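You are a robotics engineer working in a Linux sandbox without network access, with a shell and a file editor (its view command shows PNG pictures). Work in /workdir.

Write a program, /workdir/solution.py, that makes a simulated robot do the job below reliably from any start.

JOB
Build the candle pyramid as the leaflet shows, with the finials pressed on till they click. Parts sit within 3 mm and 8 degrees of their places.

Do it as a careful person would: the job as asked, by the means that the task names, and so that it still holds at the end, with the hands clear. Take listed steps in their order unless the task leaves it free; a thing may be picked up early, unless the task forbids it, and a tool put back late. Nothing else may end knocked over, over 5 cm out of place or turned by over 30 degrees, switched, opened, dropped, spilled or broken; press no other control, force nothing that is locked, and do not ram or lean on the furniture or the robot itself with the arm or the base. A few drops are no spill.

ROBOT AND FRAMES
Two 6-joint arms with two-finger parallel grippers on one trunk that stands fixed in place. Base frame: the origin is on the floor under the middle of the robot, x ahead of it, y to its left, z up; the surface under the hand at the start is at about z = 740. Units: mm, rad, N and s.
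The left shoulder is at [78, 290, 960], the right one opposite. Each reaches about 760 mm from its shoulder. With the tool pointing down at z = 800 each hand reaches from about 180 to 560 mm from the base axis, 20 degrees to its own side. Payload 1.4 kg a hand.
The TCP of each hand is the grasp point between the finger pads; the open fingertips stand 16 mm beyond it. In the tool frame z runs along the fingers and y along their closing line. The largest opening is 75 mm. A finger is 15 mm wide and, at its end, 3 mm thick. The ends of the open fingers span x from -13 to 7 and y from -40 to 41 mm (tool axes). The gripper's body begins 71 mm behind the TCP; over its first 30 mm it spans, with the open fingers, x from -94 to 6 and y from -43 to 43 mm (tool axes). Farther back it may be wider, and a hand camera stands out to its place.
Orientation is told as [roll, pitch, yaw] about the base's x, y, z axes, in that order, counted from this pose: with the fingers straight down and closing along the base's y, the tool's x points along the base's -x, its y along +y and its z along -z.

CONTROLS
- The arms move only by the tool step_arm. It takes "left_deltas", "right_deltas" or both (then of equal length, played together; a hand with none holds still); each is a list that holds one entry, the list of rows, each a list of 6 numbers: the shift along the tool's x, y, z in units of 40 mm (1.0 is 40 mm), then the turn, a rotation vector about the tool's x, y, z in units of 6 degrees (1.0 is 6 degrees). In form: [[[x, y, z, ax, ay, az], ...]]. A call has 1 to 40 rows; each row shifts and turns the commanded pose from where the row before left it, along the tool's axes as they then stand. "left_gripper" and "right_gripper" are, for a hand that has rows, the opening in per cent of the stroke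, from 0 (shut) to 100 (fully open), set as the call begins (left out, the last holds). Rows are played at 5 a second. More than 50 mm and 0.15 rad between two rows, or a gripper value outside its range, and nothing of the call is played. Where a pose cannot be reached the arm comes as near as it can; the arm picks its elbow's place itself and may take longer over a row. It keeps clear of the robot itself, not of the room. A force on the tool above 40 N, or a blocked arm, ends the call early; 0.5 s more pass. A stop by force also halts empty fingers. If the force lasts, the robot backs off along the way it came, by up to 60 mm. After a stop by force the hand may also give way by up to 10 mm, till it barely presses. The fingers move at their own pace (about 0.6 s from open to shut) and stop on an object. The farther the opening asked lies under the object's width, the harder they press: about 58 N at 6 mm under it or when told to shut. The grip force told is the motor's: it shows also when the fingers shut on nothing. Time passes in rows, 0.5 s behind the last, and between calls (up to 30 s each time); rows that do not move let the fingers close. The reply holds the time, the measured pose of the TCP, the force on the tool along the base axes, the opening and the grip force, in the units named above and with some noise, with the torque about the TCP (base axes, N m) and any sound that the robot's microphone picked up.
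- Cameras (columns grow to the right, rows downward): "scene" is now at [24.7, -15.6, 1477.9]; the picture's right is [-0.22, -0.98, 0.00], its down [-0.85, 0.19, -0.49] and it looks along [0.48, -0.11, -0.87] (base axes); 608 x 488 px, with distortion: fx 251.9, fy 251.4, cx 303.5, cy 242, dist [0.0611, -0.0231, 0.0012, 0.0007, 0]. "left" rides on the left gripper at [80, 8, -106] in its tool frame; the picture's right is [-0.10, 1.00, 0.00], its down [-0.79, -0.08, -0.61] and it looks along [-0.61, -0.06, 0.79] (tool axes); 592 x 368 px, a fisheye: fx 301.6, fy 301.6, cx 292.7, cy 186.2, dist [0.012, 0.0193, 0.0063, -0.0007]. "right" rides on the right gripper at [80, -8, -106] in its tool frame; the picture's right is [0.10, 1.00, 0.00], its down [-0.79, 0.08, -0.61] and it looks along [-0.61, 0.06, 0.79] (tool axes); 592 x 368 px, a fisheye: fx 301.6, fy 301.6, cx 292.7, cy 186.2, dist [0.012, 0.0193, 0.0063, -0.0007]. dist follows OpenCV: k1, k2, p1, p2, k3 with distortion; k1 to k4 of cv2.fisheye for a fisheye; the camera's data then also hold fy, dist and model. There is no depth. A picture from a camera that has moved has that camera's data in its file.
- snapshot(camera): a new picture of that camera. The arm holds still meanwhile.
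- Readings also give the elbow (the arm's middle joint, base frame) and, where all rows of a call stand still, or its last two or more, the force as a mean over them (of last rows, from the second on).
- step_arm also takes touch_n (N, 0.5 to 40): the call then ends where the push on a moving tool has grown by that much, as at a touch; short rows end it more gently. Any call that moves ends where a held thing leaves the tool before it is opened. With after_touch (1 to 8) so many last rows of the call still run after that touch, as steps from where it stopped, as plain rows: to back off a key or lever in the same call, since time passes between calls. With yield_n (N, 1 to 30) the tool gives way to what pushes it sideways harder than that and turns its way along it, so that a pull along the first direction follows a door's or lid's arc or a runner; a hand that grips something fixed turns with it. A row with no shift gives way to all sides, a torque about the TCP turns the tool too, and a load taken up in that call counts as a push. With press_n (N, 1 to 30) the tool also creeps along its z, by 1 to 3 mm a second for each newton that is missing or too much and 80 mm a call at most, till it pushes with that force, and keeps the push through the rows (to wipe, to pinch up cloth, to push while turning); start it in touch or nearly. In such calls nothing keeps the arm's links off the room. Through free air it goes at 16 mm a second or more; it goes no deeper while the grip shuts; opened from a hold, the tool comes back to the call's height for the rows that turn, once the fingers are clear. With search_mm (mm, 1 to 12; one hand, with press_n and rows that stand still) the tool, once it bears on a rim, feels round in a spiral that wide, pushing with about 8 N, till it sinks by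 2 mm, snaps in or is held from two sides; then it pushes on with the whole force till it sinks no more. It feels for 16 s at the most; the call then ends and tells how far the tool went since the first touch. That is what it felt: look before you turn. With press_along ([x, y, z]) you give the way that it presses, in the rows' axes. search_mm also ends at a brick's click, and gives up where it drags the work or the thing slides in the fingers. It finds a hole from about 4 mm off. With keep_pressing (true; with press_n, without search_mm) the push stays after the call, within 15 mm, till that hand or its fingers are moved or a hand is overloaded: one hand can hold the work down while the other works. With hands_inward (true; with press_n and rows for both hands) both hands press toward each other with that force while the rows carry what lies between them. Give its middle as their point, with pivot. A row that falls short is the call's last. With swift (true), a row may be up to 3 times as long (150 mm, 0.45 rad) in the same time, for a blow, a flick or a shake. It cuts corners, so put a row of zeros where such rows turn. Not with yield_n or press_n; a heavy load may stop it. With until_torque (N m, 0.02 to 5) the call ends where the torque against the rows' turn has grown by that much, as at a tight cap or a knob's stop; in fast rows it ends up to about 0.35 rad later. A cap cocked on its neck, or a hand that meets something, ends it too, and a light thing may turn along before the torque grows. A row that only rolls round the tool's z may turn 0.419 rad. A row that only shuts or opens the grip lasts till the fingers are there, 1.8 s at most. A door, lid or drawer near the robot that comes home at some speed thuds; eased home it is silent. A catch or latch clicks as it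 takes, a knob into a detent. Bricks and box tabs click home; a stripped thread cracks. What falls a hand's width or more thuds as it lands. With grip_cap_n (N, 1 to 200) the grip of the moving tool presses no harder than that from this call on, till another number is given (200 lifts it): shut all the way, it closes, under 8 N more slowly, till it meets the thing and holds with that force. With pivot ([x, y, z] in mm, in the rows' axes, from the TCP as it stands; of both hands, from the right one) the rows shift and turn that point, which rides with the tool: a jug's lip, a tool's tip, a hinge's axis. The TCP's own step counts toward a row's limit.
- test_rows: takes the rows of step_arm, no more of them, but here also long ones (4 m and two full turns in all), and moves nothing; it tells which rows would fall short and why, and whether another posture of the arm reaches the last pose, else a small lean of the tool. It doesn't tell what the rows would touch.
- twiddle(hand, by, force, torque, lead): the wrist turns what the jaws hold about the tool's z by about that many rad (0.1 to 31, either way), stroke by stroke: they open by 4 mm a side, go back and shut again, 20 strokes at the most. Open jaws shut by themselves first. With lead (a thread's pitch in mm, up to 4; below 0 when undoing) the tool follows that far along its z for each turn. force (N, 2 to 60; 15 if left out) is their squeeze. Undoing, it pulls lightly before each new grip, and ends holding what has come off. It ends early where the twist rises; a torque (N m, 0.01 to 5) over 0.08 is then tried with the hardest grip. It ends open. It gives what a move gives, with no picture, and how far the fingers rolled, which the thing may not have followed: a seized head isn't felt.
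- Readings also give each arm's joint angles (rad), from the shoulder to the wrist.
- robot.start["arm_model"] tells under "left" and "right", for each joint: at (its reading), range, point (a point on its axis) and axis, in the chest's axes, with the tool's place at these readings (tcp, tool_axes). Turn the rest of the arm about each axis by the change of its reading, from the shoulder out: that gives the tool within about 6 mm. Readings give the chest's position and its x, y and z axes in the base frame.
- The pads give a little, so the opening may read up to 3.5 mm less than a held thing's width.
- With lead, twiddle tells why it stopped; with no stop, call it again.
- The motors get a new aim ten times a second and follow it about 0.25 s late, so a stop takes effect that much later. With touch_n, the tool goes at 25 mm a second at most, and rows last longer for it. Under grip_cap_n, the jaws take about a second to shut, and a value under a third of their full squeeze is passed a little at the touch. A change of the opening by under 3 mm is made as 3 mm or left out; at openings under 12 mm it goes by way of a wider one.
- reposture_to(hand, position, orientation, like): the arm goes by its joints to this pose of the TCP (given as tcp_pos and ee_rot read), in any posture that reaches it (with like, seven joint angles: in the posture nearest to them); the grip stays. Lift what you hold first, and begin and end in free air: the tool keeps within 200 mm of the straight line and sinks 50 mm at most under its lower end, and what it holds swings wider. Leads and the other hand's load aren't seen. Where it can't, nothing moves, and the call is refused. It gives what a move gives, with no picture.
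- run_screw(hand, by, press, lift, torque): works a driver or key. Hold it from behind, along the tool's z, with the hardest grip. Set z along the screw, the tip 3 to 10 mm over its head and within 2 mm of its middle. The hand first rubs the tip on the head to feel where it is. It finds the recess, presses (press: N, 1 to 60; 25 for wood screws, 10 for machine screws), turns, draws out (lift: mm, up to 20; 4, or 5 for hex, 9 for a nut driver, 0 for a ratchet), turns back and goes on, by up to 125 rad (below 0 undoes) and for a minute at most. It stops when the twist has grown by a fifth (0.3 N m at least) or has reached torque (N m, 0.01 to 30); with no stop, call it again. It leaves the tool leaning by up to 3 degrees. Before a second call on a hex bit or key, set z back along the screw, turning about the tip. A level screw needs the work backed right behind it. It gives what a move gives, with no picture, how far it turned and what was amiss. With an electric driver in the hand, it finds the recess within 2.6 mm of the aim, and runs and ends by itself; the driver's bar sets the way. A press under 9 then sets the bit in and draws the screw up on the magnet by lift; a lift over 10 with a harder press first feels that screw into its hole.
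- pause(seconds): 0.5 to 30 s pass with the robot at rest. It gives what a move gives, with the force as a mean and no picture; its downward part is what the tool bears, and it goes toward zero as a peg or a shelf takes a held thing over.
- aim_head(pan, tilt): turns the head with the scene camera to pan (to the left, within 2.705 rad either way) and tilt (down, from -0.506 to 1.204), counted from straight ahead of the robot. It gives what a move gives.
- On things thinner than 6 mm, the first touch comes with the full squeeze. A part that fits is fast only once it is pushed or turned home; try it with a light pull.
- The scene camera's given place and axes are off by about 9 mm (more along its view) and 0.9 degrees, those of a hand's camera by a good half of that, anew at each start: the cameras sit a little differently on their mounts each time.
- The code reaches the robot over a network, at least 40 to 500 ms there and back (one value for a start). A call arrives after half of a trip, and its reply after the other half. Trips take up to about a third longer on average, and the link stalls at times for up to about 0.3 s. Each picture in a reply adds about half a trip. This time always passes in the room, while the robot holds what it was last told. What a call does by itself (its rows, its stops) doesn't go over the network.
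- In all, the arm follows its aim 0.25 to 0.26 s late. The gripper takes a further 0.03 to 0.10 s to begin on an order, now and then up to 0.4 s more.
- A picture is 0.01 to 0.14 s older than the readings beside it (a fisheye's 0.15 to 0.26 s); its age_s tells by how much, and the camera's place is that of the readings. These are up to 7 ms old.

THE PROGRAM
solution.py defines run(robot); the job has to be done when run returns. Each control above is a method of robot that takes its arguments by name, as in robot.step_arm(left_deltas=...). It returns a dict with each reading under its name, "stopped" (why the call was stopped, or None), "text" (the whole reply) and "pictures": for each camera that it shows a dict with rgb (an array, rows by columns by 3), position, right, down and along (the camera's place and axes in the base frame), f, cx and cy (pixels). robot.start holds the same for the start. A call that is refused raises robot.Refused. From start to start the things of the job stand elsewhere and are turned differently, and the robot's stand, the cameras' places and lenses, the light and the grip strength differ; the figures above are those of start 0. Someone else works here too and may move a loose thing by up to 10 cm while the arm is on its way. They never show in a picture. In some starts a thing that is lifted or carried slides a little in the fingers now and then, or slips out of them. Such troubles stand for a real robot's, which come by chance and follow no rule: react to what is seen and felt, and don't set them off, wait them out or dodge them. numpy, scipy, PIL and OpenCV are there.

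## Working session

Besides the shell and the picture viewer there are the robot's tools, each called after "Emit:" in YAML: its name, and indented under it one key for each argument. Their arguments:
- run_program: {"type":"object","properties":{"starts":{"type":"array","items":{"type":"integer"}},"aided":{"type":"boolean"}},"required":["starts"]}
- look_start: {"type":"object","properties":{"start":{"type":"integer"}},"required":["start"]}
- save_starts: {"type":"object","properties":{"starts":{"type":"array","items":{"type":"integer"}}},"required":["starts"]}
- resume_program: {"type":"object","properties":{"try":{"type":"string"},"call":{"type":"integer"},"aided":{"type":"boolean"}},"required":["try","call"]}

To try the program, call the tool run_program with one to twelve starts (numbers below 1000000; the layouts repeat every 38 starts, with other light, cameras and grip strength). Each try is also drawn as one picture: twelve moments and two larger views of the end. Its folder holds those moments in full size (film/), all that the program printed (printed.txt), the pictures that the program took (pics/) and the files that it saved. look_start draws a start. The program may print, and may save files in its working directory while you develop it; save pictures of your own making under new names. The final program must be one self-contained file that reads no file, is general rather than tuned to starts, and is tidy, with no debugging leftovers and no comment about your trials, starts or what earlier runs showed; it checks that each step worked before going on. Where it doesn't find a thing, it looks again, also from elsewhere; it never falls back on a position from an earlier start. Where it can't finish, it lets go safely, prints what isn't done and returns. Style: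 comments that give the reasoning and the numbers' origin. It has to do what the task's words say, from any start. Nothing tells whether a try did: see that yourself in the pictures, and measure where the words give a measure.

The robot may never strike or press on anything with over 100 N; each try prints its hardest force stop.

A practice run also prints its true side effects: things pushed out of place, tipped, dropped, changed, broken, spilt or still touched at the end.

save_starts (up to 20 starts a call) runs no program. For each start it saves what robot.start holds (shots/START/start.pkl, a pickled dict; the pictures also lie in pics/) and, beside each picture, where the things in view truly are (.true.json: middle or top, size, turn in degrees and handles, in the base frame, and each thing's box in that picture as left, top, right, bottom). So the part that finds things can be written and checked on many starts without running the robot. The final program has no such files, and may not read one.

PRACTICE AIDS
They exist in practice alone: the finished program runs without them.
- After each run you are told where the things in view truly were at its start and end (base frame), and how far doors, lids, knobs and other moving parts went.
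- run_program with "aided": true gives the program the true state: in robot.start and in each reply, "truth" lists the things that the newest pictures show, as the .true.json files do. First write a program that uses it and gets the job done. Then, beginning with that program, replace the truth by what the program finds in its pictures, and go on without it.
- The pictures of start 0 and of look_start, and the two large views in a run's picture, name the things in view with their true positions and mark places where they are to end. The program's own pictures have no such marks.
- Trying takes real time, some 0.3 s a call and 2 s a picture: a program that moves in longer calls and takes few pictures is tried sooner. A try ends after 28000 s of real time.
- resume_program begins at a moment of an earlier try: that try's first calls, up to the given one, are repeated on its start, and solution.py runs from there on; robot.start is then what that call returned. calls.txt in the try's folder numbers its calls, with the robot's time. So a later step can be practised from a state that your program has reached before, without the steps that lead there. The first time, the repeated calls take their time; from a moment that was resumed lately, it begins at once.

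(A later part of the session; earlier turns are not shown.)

```bash
cd /workdir && cat src/p7*.py
```

```text
# ---------------------------------------------------------------- handling

# A held part's slack in the tool's axes. The pads leave it least along and about their own plane.
GRIPPED = np.array([1.0, 0.3, 1.0, 0.5 * DEG, 1.5 * DEG, 0.5 * DEG])
SEATED = sigmas(0.3, 0.3, 0.15, 1.5)
AIM = 0.65  # how well a part is lined up before it goes down; the chamfers catch nearly twice that


class Seat(Thing):
    """A place for a part. Its mouths are the heights over it at which the part has to find a hole or a pin."""

    def __init__(self, shape, parent, local, mouths=()):
        super().__init__(shape, local, FIXED, parent)
        self.mouths, self.lift = mouths, max(mouths, default=0) + 22
        self.holds, self.rest = None, 0.0 if mouths else np.inf     # the grasps here, the cost of the way on

    def find_holds(self, arms, relief):
        self.holds = Holds(arms, self, relief, RELEASE_ROOM if self.mouths else PICK_ROOM, max(self.lift, HOVER), False)
        return self.holds

    def tool(self, part, height):
        """The tool's pose that has the held part so high over the seat."""
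        return shifted(self.pose @ inverse(part.local), height * UP)

    def offset(self, part):
        return part.place - self.place

    def has(self, part, within):
        return np.linalg.norm(part.middle - self.middle) < within and tilt_of(part.pose) < 2 * within * DEG


class Handler(Bench):
    """Looks at parts, picks them up and puts them into their seats."""

    def other(self, arm):
        return self.arms[arm is self.arms[0]]

    def relief(self, without=(), besides=()):
        things = [thing for thing in self.things if thing not in without and thing.parent not in self.arms]
        return Relief([*things, *besides], self.clutter)

    def unease(self, tools):
        """A cost for tool poses within some 30 degrees of one that had trouble, so that a new try differs."""
        return sum(4 * (np.linalg.norm((tools - pose)[..., 3], axis=-1) < 70)
                   * np.exp(-((tools - pose)[..., :3] ** 2).sum((-1, -2)) / 0.6) for pose in self.mishaps)

    def way(self, arm, goal):
        """The way up, across and down to a set of joint angles, and how near it comes to the other arm."""
        way = over_the_top(arm, goal, self.relief())
        return way, distance_between(arm, np.vstack(way), self.other(arm))

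    def travel(self, arm, goal, opening=None):
        (up, across, down), distance = self.way(arm, goal)
        if distance < 12:
            raise Trouble("the arms are in each other's way")
        if len(up) > 1:
            arm.follow(up[1:])
        arm.drop_trim()
        arm.sweep(down[0], opening)
        if len(down) > 1:
            arm.settle(arm.pose_at(down[0]), arm.place, 2.0)
            arm.follow(down[1:])
        self.check_hold(arm)

    def park(self, arm):
        """Parks the arm, after the other one if that has the freer way."""
        other = self.other(arm)
        if not arm.is_parked():
            distance = self.way(arm, arm.parked)[1]
            if distance < 30 and not other.is_parked() and self.way(other, other.parked)[1] > distance:
                self.travel(other, other.parked)
            self.travel(arm, arm.parked)

    def check_hold(self, arm):
        if arm.held and arm.opening < arm.grip_width - 3:
            name, arm.held = arm.held.shape.name, None
            self.things = [thing for thing in self.things if thing.parent is not arm]
            raise Changed(f"the {name} has left the fingers")

    def look(self, arms, subjects, wary=False):
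        """Measures the subjects, and the large things near them, in a new picture of each of the arms.

        It gives the quality of each subject in each picture, or nan where it is hidden. A wary
        look also makes sure that those large things have not been moved.
        """
        views = self.views = [View(self.picture(arm.name), arm.mount, FIXED, arm) for arm in arms]
        self.check_hold(arms[0])
        near = sorted((thing for thing in self.things if thing.shape in LARGE and thing not in subjects),
                      key=lambda thing: np.linalg.norm(thing.middle - subjects[0].middle))
        pairs = []
        for arm, view in zip(arms, views):
            view.screen_with(arm.hand + self.other(arm).hand + [Thing(WRIST, self.other(arm).pose, FIXED)])
            shown = [thing for thing in near[:3] if visible(view, thing, self.things) > 0.3][:2]
            pairs += [(view, thing) for thing in shown + [part for part in subjects if visible(view, part, self.things) > 0.05]]
        for doubt in (1, 3, 10):
            # A part may have slid in the fingers or on the bench, so a poor fit gets a wider search.
            slacks = [thing.slack for thing in subjects]
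            for thing in subjects:
                thing.slack = thing.slack * (doubt if thing is arms[0].held else min(doubt, 3))
            fits = dict(zip(pairs, measure(pairs, self.things)))
            for thing, slack in zip(subjects, slacks):
                thing.slack = slack
            qualities = np.array([[fits[view, thing].quality if (view, thing) in fits and fits[view, thing].count >= Fit.FEWEST
                                   else np.nan for view in views] for thing in subjects])
            if not (qualities < GOOD).any() or doubt > 1 and ((qualities[-1] > GOOD).any() or not arms[0].held):
                break
        seen(self, views, fits, subjects)  #DEV
        for arm in arms:
            arm.keep_trim()
        for (_, thing), fit in fits.items() if wary else ():
            if thing not in subjects and not thing.parent and fit.share > 0.4 and fit.quality < 0.7 * GOOD:
                raise Changed(f"the {thing.shape.name} is not where it was seen")
        return qualities

    def see(self, arms, part, landmarks=()):
        """Measures a part against some landmarks, of which one at least has to show."""
        good = (self.look(arms, [*landmarks, part]) > GOOD).any(1)
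        if not good[-1] or landmarks and not good[:-1].any():
            raise Trouble(f"the {(landmarks[0] if good[-1] else part).shape.name} is not where it was expected")

    def landmarks(self, seat):
        """What shows where a seat is: its carrier, and what stands closer to it than most of that does."""
        return [seat.parent, *self.all({CROWN: PILLAR, FINIAL: CROWN, SHAFT: TURNTABLE, WHEEL: CROWN}.get(seat.shape))]

    def identify(self, arm, part):
        """Makes sure from close by that the part lies as it was thought to. Small ones are easily mistaken."""
        middle, axis = part.middle, part.pose[:3, 2]
        quality, pose = np.nan_to_num(self.look([arm], [part], wary=True)[0, 0]), part.pose
        self.things.remove(part)
        if part.shape.is_small or quality < GOOD:
            trials = [self.try_pose(part.shape, guess, self.views, 1.0) for guess in guesses(part.shape, pose, part.shape.rests())]
            quality, pose = max([(quality + 0.05, pose)] + trials, key=lambda trial: trial[0])
        if quality < GOOD + 0.05:
            self.mirages.append(middle)
            raise Changed(f"the {part.shape.name} is not where it was seen")
        part.hang(part.parent, pose, part.slack)
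        self.things.append(part)
        if np.linalg.norm(part.middle - middle) > 8 or pose[:3, 2] @ axis < np.cos(15 * DEG):
            raise Trouble(f"the {part.shape.name} lies otherwise than it seemed")

    def grasp(self, arm, part, tool, opening, width):
        """Grips the part with the tool at that pose, as it is relative to the part."""
        offset, axis = shifted(tool, -part.middle), part.pose[:3, 2]
        self.park(self.other(arm))
        self.travel(arm, arm.angles_at(shifted(tool, HOVER * UP)), opening)
        if any(thing.parent is part for thing in self.things):
            self.see([arm], part)
        else:
            self.identify(arm, part)

        def goal(height):
            swing = wrapped(bearing(part.pose[:3, 2]) - bearing(axis)) * (axis[2] < 0.6)
            return frame(part.middle + height * UP, turn_z(swing)) @ offset

        arm.settle(goal(HOVER), arm.place, 2.0)
        arm.glide(goal(0.5))
        self.see([arm], part)
        arm.settle(goal(0), arm.place, 1.2)
        note("   at grasp", arm.place - goal(0)[:3, 3])  #DEV
        arm.grip(0)
        note("   opening", arm.opening, width, twist_of(inverse(arm.pose) @ part.pose)[:3])  #DEV
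        if not width - 5.5 < arm.opening < width + 2:
            shut = arm.opening
            arm.grip(opening)
            raise Trouble(f"the fingers shut to {shut:.0f} mm on the {part.shape.name}")

    def take(self, arm, part, crossing):
        """Counts the gripped part as held. The pads have turned it straight about the point between them."""
        local = inverse(arm.pose) @ part.pose
        crossing, axis = moved(local, crossing), local[:3, 2]
        straight = unit(axis * ([0, 1, 0] if abs(axis[1]) > 0.75 else [1, 0, 1]))
        local = frame(crossing * [1, 0, 1], turn_between(axis, straight)) @ shifted(local, -crossing)
        part.hang(arm, arm.pose @ local, GRIPPED)
        arm.held, arm.grip_width, arm.clicked = part, arm.opening, False

    def lift(self, arm):
        arm.glide(shifted(arm.pose, 30 * UP), 6.0, learn=False)
        self.see([arm], arm.held)

    def observe(self, worker, seat, point):
        """Brings the other hand to where it best sees what the worker's own camera cannot: how far off the point is."""
        arm, relief = self.other(worker), self.relief()
        angles = viewpoints(arm, point)
        angles = np.vstack([some[relief.gaps(arm_points(arm, some), below=22.0) >= 20] for some in np.array_split(angles, 8)])
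        eyes = moved(arm.pose_at(angles), arm.mount[None, :3, 3])[:, 0]
        own = unit(point - moved(worker.pose, arm.mount[:3, 3]))
        merits = np.linalg.norm(np.cross(unit(point - eyes), own), axis=1) / (np.linalg.norm(point - eyes, axis=1) + 100)
        merits /= 1 + self.unease(arm.pose_at(angles)) / 4
        mates = self.all(PILLAR) if seat.shape is CROWN else [seat.parent]
        blocking = [thing for thing in self.things if thing not in (worker.held, *mates)]
        blocking += worker.hand + [Thing(WRIST, worker.pose, FIXED)]
        near = [np.vstack([moved(thing.pose, thing.shape.skin) for thing in things]) for things in ([worker.held], mates)]
        near = [points[np.argsort(np.linalg.norm(points - point, axis=1))[:len(points) // 2:len(points) // 40]] for points in near]
        checked = np.zeros(len(merits), bool)
        while len(merits) and merits.max() > 0:
            best = merits.argmax()
            if checked[best]:
                way = np.vstack(over_the_top(arm, angles[best], relief))
                if distance_between(arm, way, worker) > 45:
                    note("   observer", eyes[best] - point, merits[best] * 300, len(merits), checked.sum())  #DEV
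                    self.travel(arm, angles[best], 75)
                    return [worker, arm]
                merits[best] = 0
            elif distance_between(arm, angles[best], worker) > 45:
                same = np.linalg.norm(eyes - eyes[best], axis=1) < 1
                merits[same] *= (unhidden(near[0], eyes[best], blocking + mates)
                                 * (0.2 + unhidden(near[1], eyes[best], blocking + [worker.held])) / 1.2)
                checked |= same
            else:
                merits[best] = 0
        return [worker]

    def place(self, arm, seat):
        """Brings the held part into the seat, but for a last bit that it slides by itself. Gives the arms that watch."""
        part, arms = arm.held, [arm]
        # A shaft that was taken anew may still be through the crown.
        mouths = [mouth for mouth in seat.mouths if mouth < seat.offset(part)[2] + 20 or np.hypot(*seat.offset(part)[:2]) > 10]
        if len(mouths) == len(seat.mouths):
            self.travel(arm, arm.angles_at(seat.tool(part, seat.lift)))
            arm.settle(seat.tool(part, seat.lift), part.place, 2.0)
        if seat.parent:
            arms = self.observe(arm, seat, seat.place + (np.mean(mouths or 10) + 5) * UP)
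            self.see(arms, part, self.landmarks(seat))
        else:
            self.look(arms, [part])
        if not mouths:
            arm.settle(seat.tool(part, seat.lift), part.place, 1.0)
            arm.glide(seat.tool(part, -2), 5.0, learn=False)
        for mouth in mouths:
            if not any(self.enter(arms, seat, mouth) for _ in range(4)):
                raise Trouble(f"the {part.shape.name} does not go in")
        if seat.offset(part)[2] > 4.5 and part.shape not in (TREE, FINIAL, SHAFT):
            step = arm.nudge(seat.tool(part, 1), part.place, 1.0, 0, 1.5 * DEG)
            arm.follow(between(arm.angles, arm.angles + step, 4), learn=False)
            note("   lowered", seat.offset(part))  #DEV
        return arms

    def enter(self, arms, seat, mouth):
        """Lines the held part up over a mouth and dips it in. If it meets the rim, it is raised again."""
        arm, part = arms[0], arms[0].held
        if np.isinf(pose_costs(arm, seat.tool(part, 0)[None], self.relief(), arm.opening + 2, 0, 0)[0]):
            raise Trouble(f"the {part.shape.name} has slid in the fingers")
        # The crown meets four tenons at once and the shaft two holes, so these two have to be straighter.
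        askew = (0.5 if part.shape in (CROWN, SHAFT) else 1.2) * DEG
        if seat.offset(part)[2] > mouth + 11:
            arm.settle(seat.tool(part, seat.offset(part)[2]), part.place, 2.0, askew=askew)
            arm.glide(seat.tool(part, mouth + 6), 6.0)
        # At its second mouth the shaft is led by the first, where nudges would mostly bind it.
        led = mouth < seat.mouths[0]
        for attempt in range(3 if led else 6):
            arc = arm.rates(part.place)[:, 1]
            if attempt or not led:
                arm.settle(shifted(seat.tool(part, mouth), 5 * arc / arc[2]), part.place, (0.65 + led) * AIM, 2.5, askew)
            self.see(arms, part, self.landmarks(seat))
            arc, over = arm.rates(part.place)[:, 1], seat.offset(part)[2] - mouth
            miss = np.hypot(*(seat.offset(part) - arc / arc[2] * over)[:2])
            tilt = turn_vector(part.pose[:3, :3] @ seat.pose[:3, :3].T) * [1, 1, part.shape is CROWN]
            note("   miss", (seat.offset(part) - arc / arc[2] * over)[:2], "h", over, tilt / DEG)  #DEV
            if miss < (1 + led) * AIM and 0.5 < over < 9 and np.linalg.norm(tilt) < (1.5 + led) * askew:
                break
        for _ in range(2):
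            if seat.offset(part)[2] > mouth - 2:
                arm.dip(seat.offset(part)[2] - mouth + 4, part.place)
                note("   dipped", seat.offset(part) - mouth * UP)  #DEV
        self.look(arms, [*self.landmarks(seat), part])
        note("   seen", seat.offset(part) - mouth * UP)  #DEV
        # The turntable tips under a tree before its peg is far in.
        depth, aside = mouth - seat.offset(part)[2], np.hypot(*seat.offset(part)[:2])
        if depth > 1.5 and aside < (min(1 + 0.4 * depth, 3) if part.shape is TREE else 3) or depth > 0.7 and aside < (1 + led) * AIM:
            return True
        arm.glide(shifted(arm.pose, (mouth + 7 - seat.offset(part)[2]) * UP), 4.0, learn=False)
        return False

    def press(self, arm, seat):
        """Presses the held part down ever harder: a finial till it clicks, a candle till it is at the bottom."""
        part, home = arm.held, False
        for force in range(4, 41, 4):
            try:
                arm.push(force, part.place)
            except Stopped:
                break
            note("   push", force, seat.offset(part))  #DEV
            home = part.shape is CANDLE and force >= 12 and seat.offset(part)[2] + Arm.GIVE * force < 1
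            if home or arm.clicked:
                break
        arm.relax()
        return home or arm.clicked

    def release(self, arm):
        arm.held = None
        arm.relax()
        arm.grip(arm.opening + 2 + RELEASE_ROOM)
        arm.follow(ascent(arm, arm.angles, self.relief(), 3)[1:])
```

```bash
cd /workdir && cat src/p8*.py
```

```text
# ---------------------------------------------------------------- the job

# The leaflet's steps after the base: the part, what carries it, where on that its foot goes, and the mouths.
STEPS = [(TURNTABLE, BASE, [23.2 * UP], [7.8]),
         (TREE, TURNTABLE, TREE_HOLES - 7.4 * UP, [7.2]),
         (PILLAR, BASE, PILLAR_HOLES - 12 * UP, [12]),
         (CANDLE, BASE, CUPS, [10.5]),
         (CROWN, BASE, [130 * UP], [17]),
         (FINIAL, PILLAR, [131 * UP], [8]),
         (SHAFT, CROWN, [-100 * UP], [125, 20]),
         (WHEEL, SHAFT, [148.6 * UP], [13.4])]
TIGHT = CANDLE, FINIAL
REGRASP = 5.0       # the cost of setting a part down and taking it anew
AWKWARD = 7.0       # a grasp that costs more is worth avoiding
HOPELESS = 25.0     # what it counts to have no grasp at all


def seats_on(things, step):
    shape, carrier, feet, mouths = step
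    seats = [Seat(shape, thing, frame(foot), mouths) for thing in things if thing.shape is carrier for foot in feet]
    return sorted(seats, key=lambda seat: -seat.place[0])   # far ones first, while the way to them is free


def pyramid_on(base, steps):
    """The base with the seats of all parts that these steps put on it."""
    things = [base]
    for step in steps:
        things += seats_on(things, step)
    return things


def is_tippy(thing):
    return thing.shape in (TREE, PILLAR, SHAFT) and not tilt_of(thing.pose)


def carried(things, way):
    return [Thing(thing.shape, way @ thing.pose, FIXED) for thing in things]


class Builder(Handler):
    def build(self):
        if not self.things:  #DEV
            self.survey()
            for _ in range(2):
                if any(len(self.all(shape)) < count for shape, count in COUNTS.items() if shape is not LEAFLET):
                    self.take_stock()
            checkpoint(self, "survey")  #DEV
        if not self.one(TURNTABLE).parent:  #DEV
            self.persist(self.set_base)
        for number, step in enumerate(STEPS):
            if not self.open_seats(step): continue  #DEV
            if number:
                self.persist(lambda: self.clear_behind(number))
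            while self.open_seats(step):
                self.persist(lambda: self.fill(self.open_seats(step)[0]))
                checkpoint(self, step[0].name)  #DEV
            if step[0] is TREE:
                self.persist(self.square_turntable)
        for arm in self.arms:
            self.park(arm)

    def persist(self, action):
        """Does the action, and after trouble looks around and tries anew."""
        for attempt in range(7):
            try:
                return action()
            except Trouble as trouble:
                print(f"Trouble: {trouble}.")
                note("TROUBLE", trouble); trouble_hook(self)  #DEV
                self.recover(trouble, attempt)
        raise Trouble("too many tries have failed")

    def recover(self, trouble, attempt):
        """Backs off. If the bench has changed, or the trouble keeps coming, it empties the hands and takes stock."""
        thorough = isinstance(trouble, Changed) or attempt % 3 == 2
        self.mishaps += [arm.pose for arm in self.arms if not arm.is_parked()]
        for _ in range(3):
            try:
                self.back_off(thorough)
                break
            except Trouble as further:
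                print(f"Trouble: {further}.")
                note("TROUBLE2", further)  #DEV
                thorough = True
        if not all(arm.is_parked() for arm in self.arms):
            raise Trouble("an arm cannot get clear")
        if thorough:
            self.take_stock()

    def back_off(self, emptied):
        for arm in sorted(self.arms, key=lambda arm: (arm.held is not None, -arm.opening)):
            if arm.held and emptied:
                stations = self.stations_for(arm.held.shape, self.relief())
                for station in stations:
                    station.rest = REGRASP * is_tippy(station)
                self.deliver(stations)
            self.park(arm)

    def open_seats(self, step):
        self.one(step[1])
        return [seat for seat in seats_on(self.things, step)
                if not any(part.parent is seat.parent and seat.has(part, 5) for part in self.all(seat.shape))]

    def loose(self, shape):
        return [part for part in self.all(shape) if part.parent is None]

    def pick_cost(self, part, relief):
        return Holds(self.arms, part, relief).costs.min()

    def set_base(self):
        """Slides and turns the base by one of its cups, if need be, so that all seats and all parts can be got at."""
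        base = self.one(BASE)
        shifts = [np.zeros(3)] + [length * level(way * DEG) for length in (20, 40, 80) for way in (90, 135, 180, 225, 270)]

        def cost(way, limit):
            there, total = Thing(BASE, way @ base.pose, FIXED), 0.0
            for part in sorted(self.loose(FINIAL) + self.loose(TREE), key=lambda part: -part.middle[0]):
                if total < limit and np.linalg.norm(part.middle - there.middle) < 230:
                    total += np.clip(self.pick_cost(part, self.relief([base, part], [there])) - AWKWARD, 0, 2 * HOPELESS)
            return total + self.hardest_seat(there, limit - total)

        for _ in range(5):  # the cup turns a little in the grip, and a part may have to come out in between
            slid = self.slide([base], [Thing(CUP, frame(cup), FIXED, base) for cup in CUPS], shifts, range(-42, 43, 14), cost)
            if not (self.clear_behind(0) or slid):
                return

    def shift_rack(self, part):
        """Makes room for a part by sliding the long rack, by less than what would count as out of place."""
        for rack in self.all(LONG_RACK):
            riders = [shaft for shaft in self.loose(SHAFT) if LONG_RACK.distance(moved(inverse(rack.pose), shaft.place[None]))[0] < 1]
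            home = self.homes.setdefault(rack, rack.place)
            shifts = [home - rack.place + length * level(way * DEG) for length in (25, 40) for way in range(0, 360, 45)]
            group = [rack, *riders, *self.all(SLEEVE)]
            self.slide(group, [Thing(BAR, frame([0, y, 0], turn_z(90 * DEG)), FIXED, rack) for y in (-30, 0, 30)], shifts, [0],
                       lambda way, limit: self.pick_cost(part, self.relief([part, *group], carried(group, way))))

    def square_turntable(self):
        """Turns the turntable back by one of its trees, since setting them may have spun it."""
        turntable, trees = self.one(TURNTABLE), self.all(TREE)
        for _ in range(3):
            spin = -wrapped(bearing(turntable.local[:3, 0]), 90 * DEG) / DEG
            note("SPIN", spin)  #DEV
            if abs(spin) < 3 or not self.slide([turntable, *trees], trees, [np.zeros(3)], [spin],
                                               lambda way, limit: HOPELESS * np.allclose(way, np.eye(4))):
                return

    def slide(self, group, handles, shifts, spins, cost):
        """Drags a thing, with what stands in it, by the move that lowers the cost most for the least effort, if one does."""
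        thing, others, whole = group[0], self.relief(group), self.relief()
        holds = [Holds(self.arms, handle, whole, picking=False) for handle in handles]
        tools, openings = np.reshape([each.tools for each in holds], (-1, 4, 4)), np.ravel([each.openings for each in holds])
        moves = [(1 + np.linalg.norm(shift) / 70 + (spin / 35) ** 2, shift, spin * DEG) for shift in shifts for spin in spins]
        least, best = cost(np.eye(4), np.inf), None
        for effort, shift, spin in sorted(moves, key=lambda move: move[0]):
            shares = np.linspace(0, 1, 5)
            ways = frame(thing.place + shares[:, None] * shift, turn_z(shares * spin)) @ frame(-thing.place)
            gaps = others.gaps(moved(ways @ thing.pose, thing.shape.skin), below=-1.0)
            if effort + 1.5 > least or gaps.min() < min(gaps[0], 11):
                continue
            total = effort + cost(ways[-1], least - effort)
            if total < least:
                drags = np.stack([each.costs for each in holds], 1).reshape(2, -1)
                for (arm, each), way in itertools.product(zip(self.arms, drags), ways[2::2]):
                    each[each < np.inf] += pose_costs(arm, way @ tools[each < np.inf], others, openings.max())
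                if drags.min() < np.inf:
                    which, grasp = np.unravel_index(drags.argmin(), drags.shape)
                    least, best = total, (ways[-1], self.arms[which], tools[grasp], openings[grasp])
                    note("  base move", thing.shape.name, shift, spin / DEG, total - effort, drags.min())  #DEV
        if best:
            self.drag(group, *best)
        return bool(best)

    def drag(self, group, way, arm, tool, opening):
        thing, slack = group[0], group[0].slack
        self.grasp(arm, thing, tool, opening, opening - PICK_ROOM)
        try:
            arm.glide(way @ arm.pose, 5.0, learn=False)
        finally:
            for each in group:
                if each.parent not in group:
                    each.hang(each.parent, way @ each.pose, each.slack)
            self.release(arm)
        thing.slack = slack * [4, 4, 1, 1, 1, 3]
        self.see([arm], thing)
        thing.slack = slack
        note("  base now", thing.place, bearing(thing.local[:3, 0]) / DEG)  #DEV

    def foresee(self, base, number, without=(), besides=()):
        """The relief as it will be when the step of that number begins."""
        used = [BASE] + [step[0] for step in STEPS[:number]]
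        return self.relief([*without, *(thing for thing in self.things if thing.shape in used)],
                           [*besides, *pyramid_on(base, STEPS[:number])])

    def hardest_seat(self, base, limit):
        """The cost of the seat that is hardest to get at on a base in that place, or any cost over the limit."""
        worst = 0.0
        for number in (3, 5, 1, 2, 6, 7):   # the likeliest to be hard come first
            if worst < min(limit, HOPELESS):
                relief = self.foresee(base, number)
                for seat in seats_on(pyramid_on(base, STEPS[:number]), STEPS[number]):
                    if worst < min(limit, HOPELESS):
                        worst = max(worst, seat.find_holds(self.arms, relief).costs.min())
        return min(worst, HOPELESS)

    def clear_behind(self, now):
        """Brings parts of later steps out from where the growing pyramid would shut them in; tells whether there were any."""
        base, cleared = self.one(BASE), False
        for number, step in list(enumerate(STEPS))[now + 1:]:
            for part in self.loose(step[0]):
                cost = self.pick_cost(part, self.foresee(base, number + 1, self.all(step[0])))
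                if cost > AWKWARD and self.pick_cost(part, self.relief([part])) < cost - REGRASP:
                    seat = seats_on(pyramid_on(base, STEPS[:number]), step)[-1]
                    seat.find_holds(self.arms, self.foresee(base, number))
                    stations = self.stations(seat, self.relief([part], pyramid_on(base, STEPS[:number + 1])))
                    note("CLEAR", part.shape.name, part.middle, cost)  #DEV
                    self.lift(self.fetch(*self.best_pick([part], stations)[1:]))
                    self.deliver(stations)
                    cleared = True
        return cleared

    def fill(self, seat):
        """Brings a part to the seat, by way of places on the bench if no one grasp will do."""
        for _ in range(5):
            relief, places = self.relief(), [seat]
            stuck = [part for part in self.loose(seat.shape) if seat.has(part, 30)]
            seat.find_holds(self.arms, self.relief(stuck))
            if stuck and seat.shape in TIGHT and np.hypot(*seat.offset(stuck[0])[:2]) < 4 and tilt_of(stuck[0].pose) < 12 * DEG:
                # It has found its way in. Lifting a finial from here could pull its pillar out.
                if self.finish([self.fetch(*self.best_pick(stuck, places)[1:])], seat):
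                    return
                continue
            if not any(arm.held for arm in self.arms):
                parts = stuck or self.loose(seat.shape)
                if parts and all(self.pick_cost(part, self.relief([part])) > 2 * AWKWARD for part in parts):
                    self.shift_rack(parts[0])
                    relief = self.relief()
                cost, *pick = self.best_pick(parts, places)
                if cost > seat.holds.costs.min() + REGRASP + 4:
                    places += self.stations(seat, relief)
                    cost, *pick = self.best_pick(parts, places)
                note("FETCH", seat.shape.name, "for", seat.place, "cost", cost)  #DEV
                self.lift(self.fetch(*pick))
            if len(places) == 1 and self.best_place(places)[0] > seat.holds.costs.min() + 3 * REGRASP:
                places += self.stations(seat, relief)
            if self.deliver(places):
                return
        raise Trouble(f"the {seat.shape.name} does not come to sit")

    def stations(self, seat, relief):
        """Free places on the bench, each with the cost of getting a part from there to the seat."""
        stations = self.stations_for(seat.shape, relief)
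        for station in stations:
            station.find_holds(self.arms, relief)
        for _ in range(3):
            onward = np.min([place.holds.least + place.rest for place in [seat] + stations], 0)
            for station in stations:
                station.rest = REGRASP * (1 + 3 * is_tippy(station)) + (station.holds.costs + onward).min()
        return stations

    def stations_for(self, shape, relief):
        turns = turn_z(np.arange(0, 360, 45) * DEG)
        stations = [Seat(shape, None, frame(spot, spin) @ rest) for spot in self.free_spots(relief, shape.reach + 10)
                    for rest in shape.rests() for spin in (turns if tilt_of(rest) else turns[:1])]
        if shape is TREE:
            # A hand that has taken a lying tree meets the bench before the tree is upright. But a
            # candle cup takes the tree's foot at a slant, and there it can be taken anew.
            stations += [Seat(TREE, self.one(BASE), frame(cup + 10 * UP, spin @ turn_y(20 * DEG)) @ frame(-5 * UP))
                         for cup in CUPS for spin in turns]
        return stations

    def free_spots(self, relief, radius):
        """The roomiest spots within easy reach of the left arm, of the right one and of both."""
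        heights = relief.layers[0][tuple(np.moveaxis(GRID[..., :2] - relief.CORNER, -1, 0).astype(int))]
        bench = ndimage.binary_fill_holes(ndimage.binary_closing(self.bare, iterations=3))
        room, headroom = (GRID_STEP * ndimage.distance_transform_edt(free) for free in (bench & (heights == 0), heights < 60))
        stretch = [(np.abs(np.linalg.norm((GRID - arm.calibration.root)[..., :2], axis=2) - 390) - 40).clip(0) for arm in self.arms]
        merits, spots = np.where(room > radius, room.clip(None, radius + 35) + 0.3 * headroom.clip(None, 160), -np.inf), []
        for penalty in [np.maximum(*stretch), *stretch] * 2:
            if merits.max() > -np.inf:
                spots.append(GRID.reshape(-1, 3)[np.argmax(merits - 0.5 * penalty)])
                merits[np.linalg.norm(GRID - spots[-1], axis=2) < 80] = -np.inf
        return spots

    def best_pick(self, parts, places):
        """The cheapest way to take one of the parts to one of the places."""
        picks = [(np.inf, None, None, None)]
        onward = np.min([place.holds.least + place.rest for place in places] or [np.inf], 0)
        for part in parts:
            holds = Holds(self.arms, part, self.relief([part]))
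            costs = holds.costs + onward + self.unease(holds.tools)
            picks.append((costs.min(), part, holds, np.unravel_index(costs.argmin(), costs.shape)))
        return min(picks, key=lambda pick: pick[0])

    def fetch(self, part, holds, choice):
        if part is None:
            raise Trouble("no part for this step can be got at")
        arm = self.arms[choice[0]]
        note("  pick", part.middle, "tilt %.0f" % (tilt_of(part.pose) / DEG), arm.name, holds.costs[choice], holds.tools[choice[1:]][:3, 2])  #DEV
        self.grasp(arm, part, holds.tools[choice[1:]], holds.openings[choice[1:]], GRASPS[part.shape].widths[choice[1]])
        self.take(arm, part, GRASPS[part.shape].crossings[choice[1]])
        return arm

    def best_place(self, places):
        """The cheapest of the places for the part as it sits in the hand, with the spin to give it there."""
        arm, relief, choices = self.arms[self.arms[0].held is None], self.relief(), []
        for place in places:
            spins = SPINS[::9] if GRASPS[place.shape].keyed else SPINS
            tools = place.pose @ spins @ inverse(arm.held.local)
            costs = pose_costs(arm, tools, relief, arm.opening + 2 + RELEASE_ROOM, place.lift, 0) + 25 * tools[:, 2, 1] ** 2
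            costs += place.rest + self.unease(tools)
            choices.append((costs.min(), arm, place, spins[costs.argmin()]))
        return min(choices, key=lambda choice: choice[0])

    def deliver(self, places):
        """Puts the held part down in the best of the places; tells whether it now sits in the pyramid."""
        cost, arm, seat, spin = self.best_place(places)
        note("  deliver", "SEAT" if seat.mouths else "station", seat.middle, cost - seat.rest, (seat.pose @ spin @ inverse(arm.held.local))[:3, 2])  #DEV
        if np.isinf(cost):
            raise Trouble(f"there is no place for the {arm.held.shape.name}")
        seat = Seat(seat.shape, seat.parent, seat.local @ spin, seat.mouths)
        return self.finish(self.place(arm, seat), seat)

    def finish(self, arms, seat):
        """Presses the held part home if it is a tight one, lets go of it and looks whether it sits."""
        arm, part = arms[0], arms[0].held
        home = bool(seat.mouths) and (part.shape not in TIGHT or self.press(arm, seat))
        part.hang(None, seat.pose, sigmas(1, 2.5, 1.5, 1) if seat.mouths else sigmas(2.5, 2, 10, 1) if seat.parent else STANDING)
        self.release(arm)
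        if seat.parent:
            self.see(arms, part, self.landmarks(seat))
            note("RESULT", part.middle - seat.middle, tilt_of(part.pose) / DEG)  #DEV
            if home and seat.has(part, 5 if arm.clicked else 2.5):
                part.hang(seat.parent, frame(seat.place, turn_z(bearing(part.pose[:3, 0]))), SEATED)
        self.park(self.other(arm))
        return part.parent is not None
```

```bash
cd /workdir && cat src/p3*.py
```

```text
# ---------------------------------------------------------------- pictures

def sample(image, pixels):
    """The image between its pixels, at an array of (column, row) pairs with three axes."""
    return cv2.remap(image, pixels.astype(np.float32), None, cv2.INTER_CUBIC, borderMode=cv2.BORDER_REPLICATE)


class View(Node):
    """One picture, as a node at its camera. Its screens are the hands, as they stood at the time."""

    def __init__(self, picture, local, slack, parent=None):
        super().__init__(local, slack, parent)
        self.rgb = np.asarray(picture["rgb"], np.uint8)
        self.size = np.array(self.rgb.shape[1::-1])
        self.focal = np.array([picture["f"], picture.get("fy", picture["f"])])
        self.centre = np.array([picture["cx"], picture["cy"]])
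        self.lens, self.fisheye = picture["dist"], picture["model"] == "fisheye"
        self.bench, self.shade, self.screens = np.array([-0.14, -0.17, 4.35]), np.zeros((1, 1), np.float32), []
        self.balance()

    def screen_with(self, things):
        self.screens = [Thing(thing.shape, inverse(self.pose) @ thing.pose, FIXED, self) for thing in things]

    def clear_of(self, things):
        """A mask of the pixels that none of the things covers."""
        mask = np.ones(self.rgb.shape[:2], np.uint8)
        for thing in things:
            pose = inverse(self.pose) @ thing.pose
            for points in thing.shape.skins:
                points = moved(pose, points)
                if (points[:, 2] > 0).sum() > 2:
                    cv2.fillConvexPoly(mask, cv2.convexHull(np.int32(self.pixels(points[points[:, 2] > 0]) + 0.5)), 0)
        return cv2.erode(mask, np.ones((5, 5)), borderValue=0)

    def pixels(self, points):
        """Where points, given in the camera's frame, are in the picture."""
        k = self.lens
        if self.fisheye:
            off_axis = np.hypot(points[..., 0], points[..., 1]) + 1e-9
            angle = np.arctan2(off_axis, points[..., 2]).clip(None, 1.6)
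            u = angle ** 2
            flat = points[..., :2] * (angle * np.polyval([*k[::-1], 1], u) / off_axis)[..., None]
        else:
            x, y = np.moveaxis(points[..., :2] / points[..., 2:].clip(1), -1, 0)
            u = (x * x + y * y).clip(None, 3.5)
            gain = np.polyval([k[4], k[1], k[0], 1], u)
            flat = np.stack([x * gain + 2 * k[2] * x * y + k[3] * (u + 2 * x * x),
                             y * gain + 2 * k[3] * x * y + k[2] * (u + 2 * y * y)], -1)
        return flat * self.focal + self.centre

    def project(self, points):
        return self.pixels(moved(inverse(self.pose), points))

    def shows(self, pixels, border=3):
        return ((pixels > border) & (pixels < self.size - 1 - border)).all(-1)

    def tints(self):
        """For each pixel the three numbers of its colour, and how much shade lies on the bench near it."""
        red, green, blue = cv2.split(cv2.GaussianBlur(self.rgb.astype(np.float32), (0, 0), 0.8) + 3)
        return cv2.merge([np.log(red / green), np.log(blue / green), np.log((red + green + blue) / 3),
                          cv2.resize(self.shade, red.shape[::-1])])

    def balance(self):
        """Finds the bench's tint in this picture, starting from the usual one, and the shade on it."""
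        tints = self.tints()[2::4, 2::4]
        for width in (0.10, 0.06, 0.04):
            near = np.linalg.norm(tints[..., :2] - self.bench[:2], axis=2) < width
            if near.mean() > 0.02:
                self.bench = np.r_[np.median(tints[near, :2], 0), np.percentile(tints[near, 2], 70)]
        near = np.linalg.norm(tints[..., :2] - self.bench[:2], axis=2) < 0.12
        total, weight = (cv2.GaussianBlur(near * value, (0, 0), 2.5) for value in (self.bench[2] - tints[..., 2], 1.0))
        self.shade = np.float32(total / (weight + 0.05)).clip(0)

    def likeness(self, colour, tints=None):
        """How well each pixel goes with the colour, lit or shaded, from 0 to 1."""
        model, tints = np.float32(COLOURS[colour]), self.tints() if tints is None else tints
        off = tints[..., :3] - np.float32(self.bench) - model[:3]
        off[..., 2] += np.clip(-off[..., 2], 0, tints[..., 3])
        return 1 / (1 + (((off / model[3:]) ** 2).sum(-1) / 6) ** 3)

    def contrast(self):
        """Brightness and two colour differences, since shading changes the latter less."""
        mix = np.float32([[1 / 3, 1 / 3, 1 / 3], [1, -1, 0], [0.35, 0.35, -0.7]])
        return cv2.GaussianBlur(cv2.transform(self.rgb.astype(np.float32), mix), (0, 0), 0.6)


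class Fit:
    """Lays a shape's outline over the edges in a picture.

    It leaves the pose in the camera's frame, the information matrix of that pose, and the
    quality: about the share of the outline that has an edge with the right colour inside.
    """
    EDGE_NOISE = 0.7    # px; well over one edge's scatter, as neighbouring points err alike
    SHADED = 165.0      # so near the camera a thing is in the hand's shade
    FEWEST = 12

    def __init__(self, view, shape, guess, covariance, screens):
        self.view, self.shape, self.guess, self.pose, self.screens = view, shape, guess, guess, screens
        self.contrast, self.tints = view.contrast(), view.tints()
        self.covariance = covariance + 1e-10 * np.eye(6)
        self.information, self.pull = np.zeros((6, 6)), np.zeros(6)
        self.quality = 0.0
        if self.draw() and self.search(1.0) > 6 and self.draw():
            self.search(0.25)
        for reach in (3.0, 2.0, 1.5):
            if self.draw():
                self.refine(reach)
        self.contrast = self.tints = None

    def draw(self):
        """Works out the visible outline in pixels and how a twist of the shape moves it."""
        view, pose = self.view, self.pose
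        spacing = 2.5 * np.linalg.norm(moved(pose, self.shape.middle)) / view.focal[0]
        rows = self.shape.outline(inverse(pose)[:3, 3], spacing)
        whole = max(len(rows), 1)
        rows = rows[view.shows(view.pixels(moved(pose, rows[:, :3])))]
        for shape, into in self.screens:
            rows = rows[~shape.hides(moved(into @ pose, rows[:, :3]), into[:3, 3], 1.0)]
        self.count, self.share = len(rows), len(rows) / whole
        points = rows[:, :3]
        self.pixels = view.pixels(moved(pose, points))
        by_shift = (view.pixels(moved(pose, points[:, None] + 0.01 * np.eye(3))) - self.pixels[:, None]) / 0.01
        by_shift = by_shift.transpose(0, 2, 1)
        self.flow = np.concatenate([by_shift, np.cross(points[:, None], by_shift)], -1)
        along, out = (np.einsum("nij,nj->ni", by_shift, rows[:, k:k + 3]) for k in (3, 6))
        across = unit(along[:, ::-1] * [1, -1])
        self.normals = across * np.sign((across * out).sum(1, keepdims=True))
        # Spinning a turned part about its own axis leaves its outline where it is.
        self.flow[np.abs(np.cross(points, rows[:, 6:9])[:, 2]) < 1e-6, :, 5] = 0
        self.colours, self.worth = rows[:, 9].astype(int), np.ones(self.count)
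        if self.shape.is_small:
            # Where a part stands out only against itself, as a tree's tiers do, no clear edge can be expected.
            eye, beside = inverse(pose)[:3, 3], points + unit(rows[:, 6:9])
            self.worth -= 0.8 * self.shape.hides(2 * beside - eye, eye, 0)
        return self.count >= self.FEWEST

    def search(self, scale):
        """Tries many poses, ever closer around the best ones; returns how far in px it looked."""
        pick = slice(None, None, self.count // 160 + 1)
        pixels, normals, colours = self.pixels[pick], self.normals[pick], self.colours[pick]
        root = np.linalg.cholesky(self.covariance) * scale
        flow = self.flow[pick] @ root
        spread, axes = np.linalg.eigh(np.einsum("nij,nik->jk", flow, flow) / len(flow))
        spread, flow = np.sqrt(spread.clip(1e-9)), np.float32(flow @ axes)
        if spread.max() < 0.6:
            return 0
        low = np.maximum(pixels.min(0) - 4 * spread.max() - 8, 0).astype(int)
        high = np.minimum(pixels.max(0) + 4 * spread.max() + 8, self.view.size).astype(int)
        window = np.s_[low[1]:high[1], low[0]:high[0]]
        contrast = self.contrast[window]
        dx, dy = (cv2.Sobel(contrast, -1, *order, scale=1 / 8) for order in ((1, 0), (0, 1)))
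        edges = [self.strength(np.linalg.norm(dx * np.float32(x) + dy * np.float32(y), axis=2), contrast[..., 0])
                 for x, y, _ in level(np.arange(8) * np.pi / 8)]
        edges = [np.maximum(edge - 0.6 * edges[k - 4], 0) for k, edge in enumerate(edges)]
        kinds, kind = np.unique(colours, return_inverse=True)
        fills = [self.view.likeness(COLOUR_NAMES[k], self.tints[window]) for k in kinds]
        slant = np.round(bearing(normals) * 8 / np.pi).astype(int) % 8
        random = np.random.default_rng(0)
        best, blur, width = np.zeros((1, 6)), np.clip(spread.max() / 3, 1, 8), np.full(6, 1.4)
        while blur > 0.6:
            size = np.ones((int(blur) // 2 * 2 + 1,) * 2)
            maps = np.stack([cv2.GaussianBlur(cv2.dilate(edge, size), (0, 0), 0.7 * blur) for edge in edges]
                            + [cv2.GaussianBlur(fill, (0, 0), 0.7 * blur) for fill in fills])

            def read(layer, at):
                at = np.clip(at + np.float32(0.5 - low), 0, np.float32(high - low - 1)).astype(np.int32)
                return maps[layer, at[..., 1], at[..., 0]].mean(1)

            for _ in range(2):
                tries = np.r_[best, best[random.integers(len(best), size=600)] + random.normal(size=(600, 6)) * width]
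                at = np.float32(pixels) + (flow @ np.float32(tries.T)).transpose(2, 0, 1)
                step = np.float32(normals * (1 + 0.6 * blur))
                score = read(slant, at) + 0.8 * read(8 + kind, at - step) - 0.5 * read(8 + kind, at + step)
                best = tries[np.argsort(0.004 * (tries ** 2).sum(1) - score)[:8]]
                width = np.minimum(0.7 * blur / spread, 0.5)
            blur /= 1.8
        self.pose = self.pose @ twist(root @ axes @ (best[0] * (spread > 0.3)))
        return spread.max()

    @staticmethod
    def strength(slope, brightness):
        """From 0 to 1; half at a step per px of about three times the grain."""
        ratio = (slope / (1.5 + 0.03 * brightness)) ** 2
        return ratio / (1 + ratio)

    def refine(self, reach):
        """One robust least-squares step toward the nearest clear edges within the reach (px)."""
        offsets = np.arange(-4.5, 4.6, 0.5)
        spots = self.pixels[:, None] + offsets[:, None] * self.normals[:, None]
        sideways = (self.normals[:, ::-1] * [1, -1])[:, None]
        strips = np.mean([sample(self.contrast, spots + sideways * s) for s in (-0.9, 0, 0.9)], 0)
        slope = np.linalg.norm(strips[:, 2:] - strips[:, :-2], axis=2)
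        before, here, after, offsets = slope[:, :-2], slope[:, 1:-1], slope[:, 2:], offsets[2:-2]
        merit = here * ((here >= before) & (here > after)) * np.exp(-(offsets / reach) ** 2 / 2)
        peak = np.arange(self.count), merit.argmax(1)
        bend = np.minimum(before + after - 2 * here, -1e-6)
        self.gaps = offsets[peak[1]] + ((before - after) / bend)[peak].clip(-1, 1) / 4
        inside = sample(self.tints, (self.pixels + (self.gaps[:, None].clip(-1, 1) - 1.8) * self.normals)[:, None])[:, 0]
        fill = np.zeros(self.count)
        for k in np.unique(self.colours):
            fill[self.colours == k] = self.view.likeness(COLOUR_NAMES[k], inside[self.colours == k])
        under_hand = np.linalg.norm(moved(self.pose, self.shape.middle)) < self.SHADED
        fill += (1 - fill) * (inside[:, 3] - 0.2 + under_hand).clip(0, 0.6)    # deep shade shows little of a colour
        clear = self.strength(here[peak], strips[:, 9, 0]) * (merit[peak] > 0)
        # A seventh unknown lets the whole outline swell, as blur and gloss make it do.
        rates = np.c_[np.einsum("ni,nij->nj", self.normals, self.flow), np.ones(self.count)]
        prior = np.zeros((7, 7))
        prior[:6, :6], prior[6, 6] = np.linalg.inv(self.covariance), 1 / 0.3 ** 2
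        drift, step = np.r_[twist_of(inverse(self.guess) @ self.pose), 0], np.zeros(7)
        for _ in range(4):
            self.weights = clear * (0.3 + 0.7 * fill) / (1 + ((self.gaps - rates @ step) / (0.4 * reach)) ** 4)
            weighted = rates.T * self.weights / self.EDGE_NOISE ** 2
            step = np.linalg.solve(weighted @ rates + prior, weighted @ self.gaps - prior @ drift)
        normal, pull = weighted @ rates, weighted @ (self.gaps - rates[:, :6] @ step[:6])
        swell = normal[:6, 6] / (normal[6, 6] + prior[6, 6])
        self.information, self.pull = normal[:6, :6] - np.outer(swell, normal[6, :6]), pull[:6] - swell * pull[6]
        self.pose = self.pose @ twist(step[:6])
        close = clear / (1 + (self.gaps - rates @ step) ** 4)
        self.quality = np.average(close * (0.25 + 0.75 * fill), weights=self.worth)


def screens_of(view, thing, others):
    """What may hide some of the thing, each shape with the camera's pose in its frame."""
    eye, sight = view.place, thing.middle - view.place
    screens = []
    for other in others + view.screens:
        middle = other.middle - eye
        share = np.clip(middle @ sight / (sight @ sight), 0, 1)
        if other is not thing and np.linalg.norm(middle - share * sight) < other.shape.reach + share * thing.shape.reach:
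            screens.append((other.shape, inverse(other.pose) @ view.pose))
    return screens


def unhidden(points, eye, others):
    """The share of the points that can be seen from the eye."""
    seen, sight = np.ones(len(points), bool), points.mean(0) - eye
    for other in others:
        if np.linalg.norm(np.cross(other.middle - eye, unit(sight))) < other.shape.reach + np.ptp(points, axis=0).max():
            into = inverse(other.pose)
            seen &= ~other.shape.hides(moved(into, points), moved(into, eye), 0.5)
    return seen.mean()


def visible(view, thing, others):
    """The share of the thing that the view should show."""
    points = thing.shape.skin[::len(thing.shape.skin) // 30 + 1]
    points = moved(inverse(view.pose) @ thing.pose, points)
    seen = view.shows(view.pixels(points), 6)
    for shape, into in screens_of(view, thing, others) if seen.any() else ():
        seen &= ~shape.hides(moved(into, points), into[:3, 3], -0.5)
    return seen.mean()


GOOD = 0.42


def measure(pairs, others):
    """Fits each (view, thing) pair in turn and lets all nodes that they hang on take up the misfit.

    This is a Kalman filter over the nodes' slack. It returns the fits; poor ones change nothing.
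    """
    nodes = list(dict.fromkeys(node for view, thing in pairs for node in view.chain() + thing.chain()))
    covariance = np.diag(np.ravel([node.slack for node in nodes]) ** 2)
    fits = []
    for view, thing in pairs:
        into = inverse(thing.pose)
        rates = np.hstack([adjoint(into @ node.slack_frame()) * ((node in thing.chain()) - (node in view.chain()))
                           for node in nodes])
        spread = rates @ covariance @ rates.T
        fit = Fit(view, thing.shape, inverse(into @ view.pose), spread, screens_of(view, thing, others))
        fits.append(fit)
        if fit.quality > GOOD:
            gain = covariance @ rates.T @ np.linalg.inv(np.eye(6) + fit.information @ spread)
            steps = gain @ (fit.information @ twist_of(inverse(fit.guess) @ fit.pose) + fit.pull)
            covariance = covariance - gain @ fit.information @ rates @ covariance
            covariance = (covariance + covariance.T) / 2
            for node, step in zip(nodes, steps.reshape(-1, 6)):
                node.adjust(step)
    return fits


GRID_STEP = 4.0
GRID = np.stack(np.meshgrid(np.arange(120, 900, GRID_STEP), np.arange(-520, 580, GRID_STEP), TABLE, indexing="ij"), -1)[:, :, 0]


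def probes(shape, pose):
    """Points in a posed shape and points beside it, as rows of (point, number of its colour, weight)."""
    random, count = np.random.default_rng(0), max(40, int(shape.reach))
    points = random.uniform(shape.skin.min(0), shape.skin.max(0), (40 * count, 3))
    depths = np.array([solid.distance(points) for solid in shape.solids])
    within = np.flatnonzero(depths.min(0) < 0)[:count]
    colours = np.array([COLOUR_NAMES.index(solid.colour) for solid in shape.solids])[depths.argmin(0)[within]]
    inside, skin = moved(pose, points[within]), moved(pose, shape.skin)
    around = random.uniform(skin.min(0) - 16, skin.max(0) + 16, (15 * count, 3))[:, :2]
    around = around[np.abs(cKDTree(skin[:, :2]).query(around)[0] - 13) < 3][:count]
    nearest = cKDTree(inside[:, :2]).query(around, 8)[1][np.arange(len(around)), np.arange(len(around)) % 8]
    return np.r_[np.c_[inside, colours, np.full(len(inside), 1 / len(inside))],
                 np.c_[around, inside[nearest, 2], colours[nearest], np.full(len(around), -1 / len(around))]]


class Evidence:
    """How well several pictures agree on a colour in the space over the bench, known things left out."""

    def __init__(self, views, known):
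        self.views, self.layers, self.likenesses = views, {}, {}
        self.masks = [np.float32(view.clear_of(view.screens + known)) for view in views]

    def slices(self, colour, height):
        """For each picture, over the grid at that height: the likeness where it is seen, and whether it is."""
        if colour not in self.likenesses:
            self.likenesses[colour] = [cv2.merge([view.likeness(colour) * mask, mask])
                                       for view, mask in zip(self.views, self.masks)]
        return np.array([cv2.remap(image, np.float32(view.project(GRID + UP * height)), None, cv2.INTER_LINEAR)
                         for view, image in zip(self.views, self.likenesses[colour])])

    def layer(self, colour, height):
        if (colour, height) not in self.layers:
            total = self.slices(colour, height).sum(0)
            self.layers[colour, height] = total[..., 0] / (total[..., 1] + 0.1 * len(self.views))
        return self.layers[colour, height]

    def likely_poses(self, shape, rests):
        """The places where the colours go best with the shape in one of its resting poses, best first."""
        poses, scores = [], []
        for rest in rests:
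            period = 360 if tilt_of(rest) > 0.1 else 360 // shape.repeats if shape.repeats == 2 else 1
            rows = probes(shape, rest)
            for rotation in turn_z(np.arange(0, period, 30 if shape.reach < 45 else 10) * DEG):
                cells = np.round(rows[:, :3] @ rotation.T / GRID_STEP).astype(int)[:, :2]
                poses.append(frame(rotation=rotation) @ rest)
                scores.append(sum(np.float32(weight) * np.roll(self.layer(COLOUR_NAMES[int(colour)], 10 * max(round(z / 10), 1) - 1),
                                                   -cell, (0, 1)) for cell, (z, colour, weight) in zip(cells, rows[:, 2:])))
        best, which = np.max(scores, 0), np.argmax(scores, 0)
        peaks = np.argwhere((best == ndimage.maximum_filter(best, 7)) & (best > max(0.1, 0.3 * best.max())))
        return [(best[i, j], shifted(poses[which[i, j]], GRID[i, j])) for i, j in sorted(peaks, key=lambda at: -best[tuple(at)])]
```

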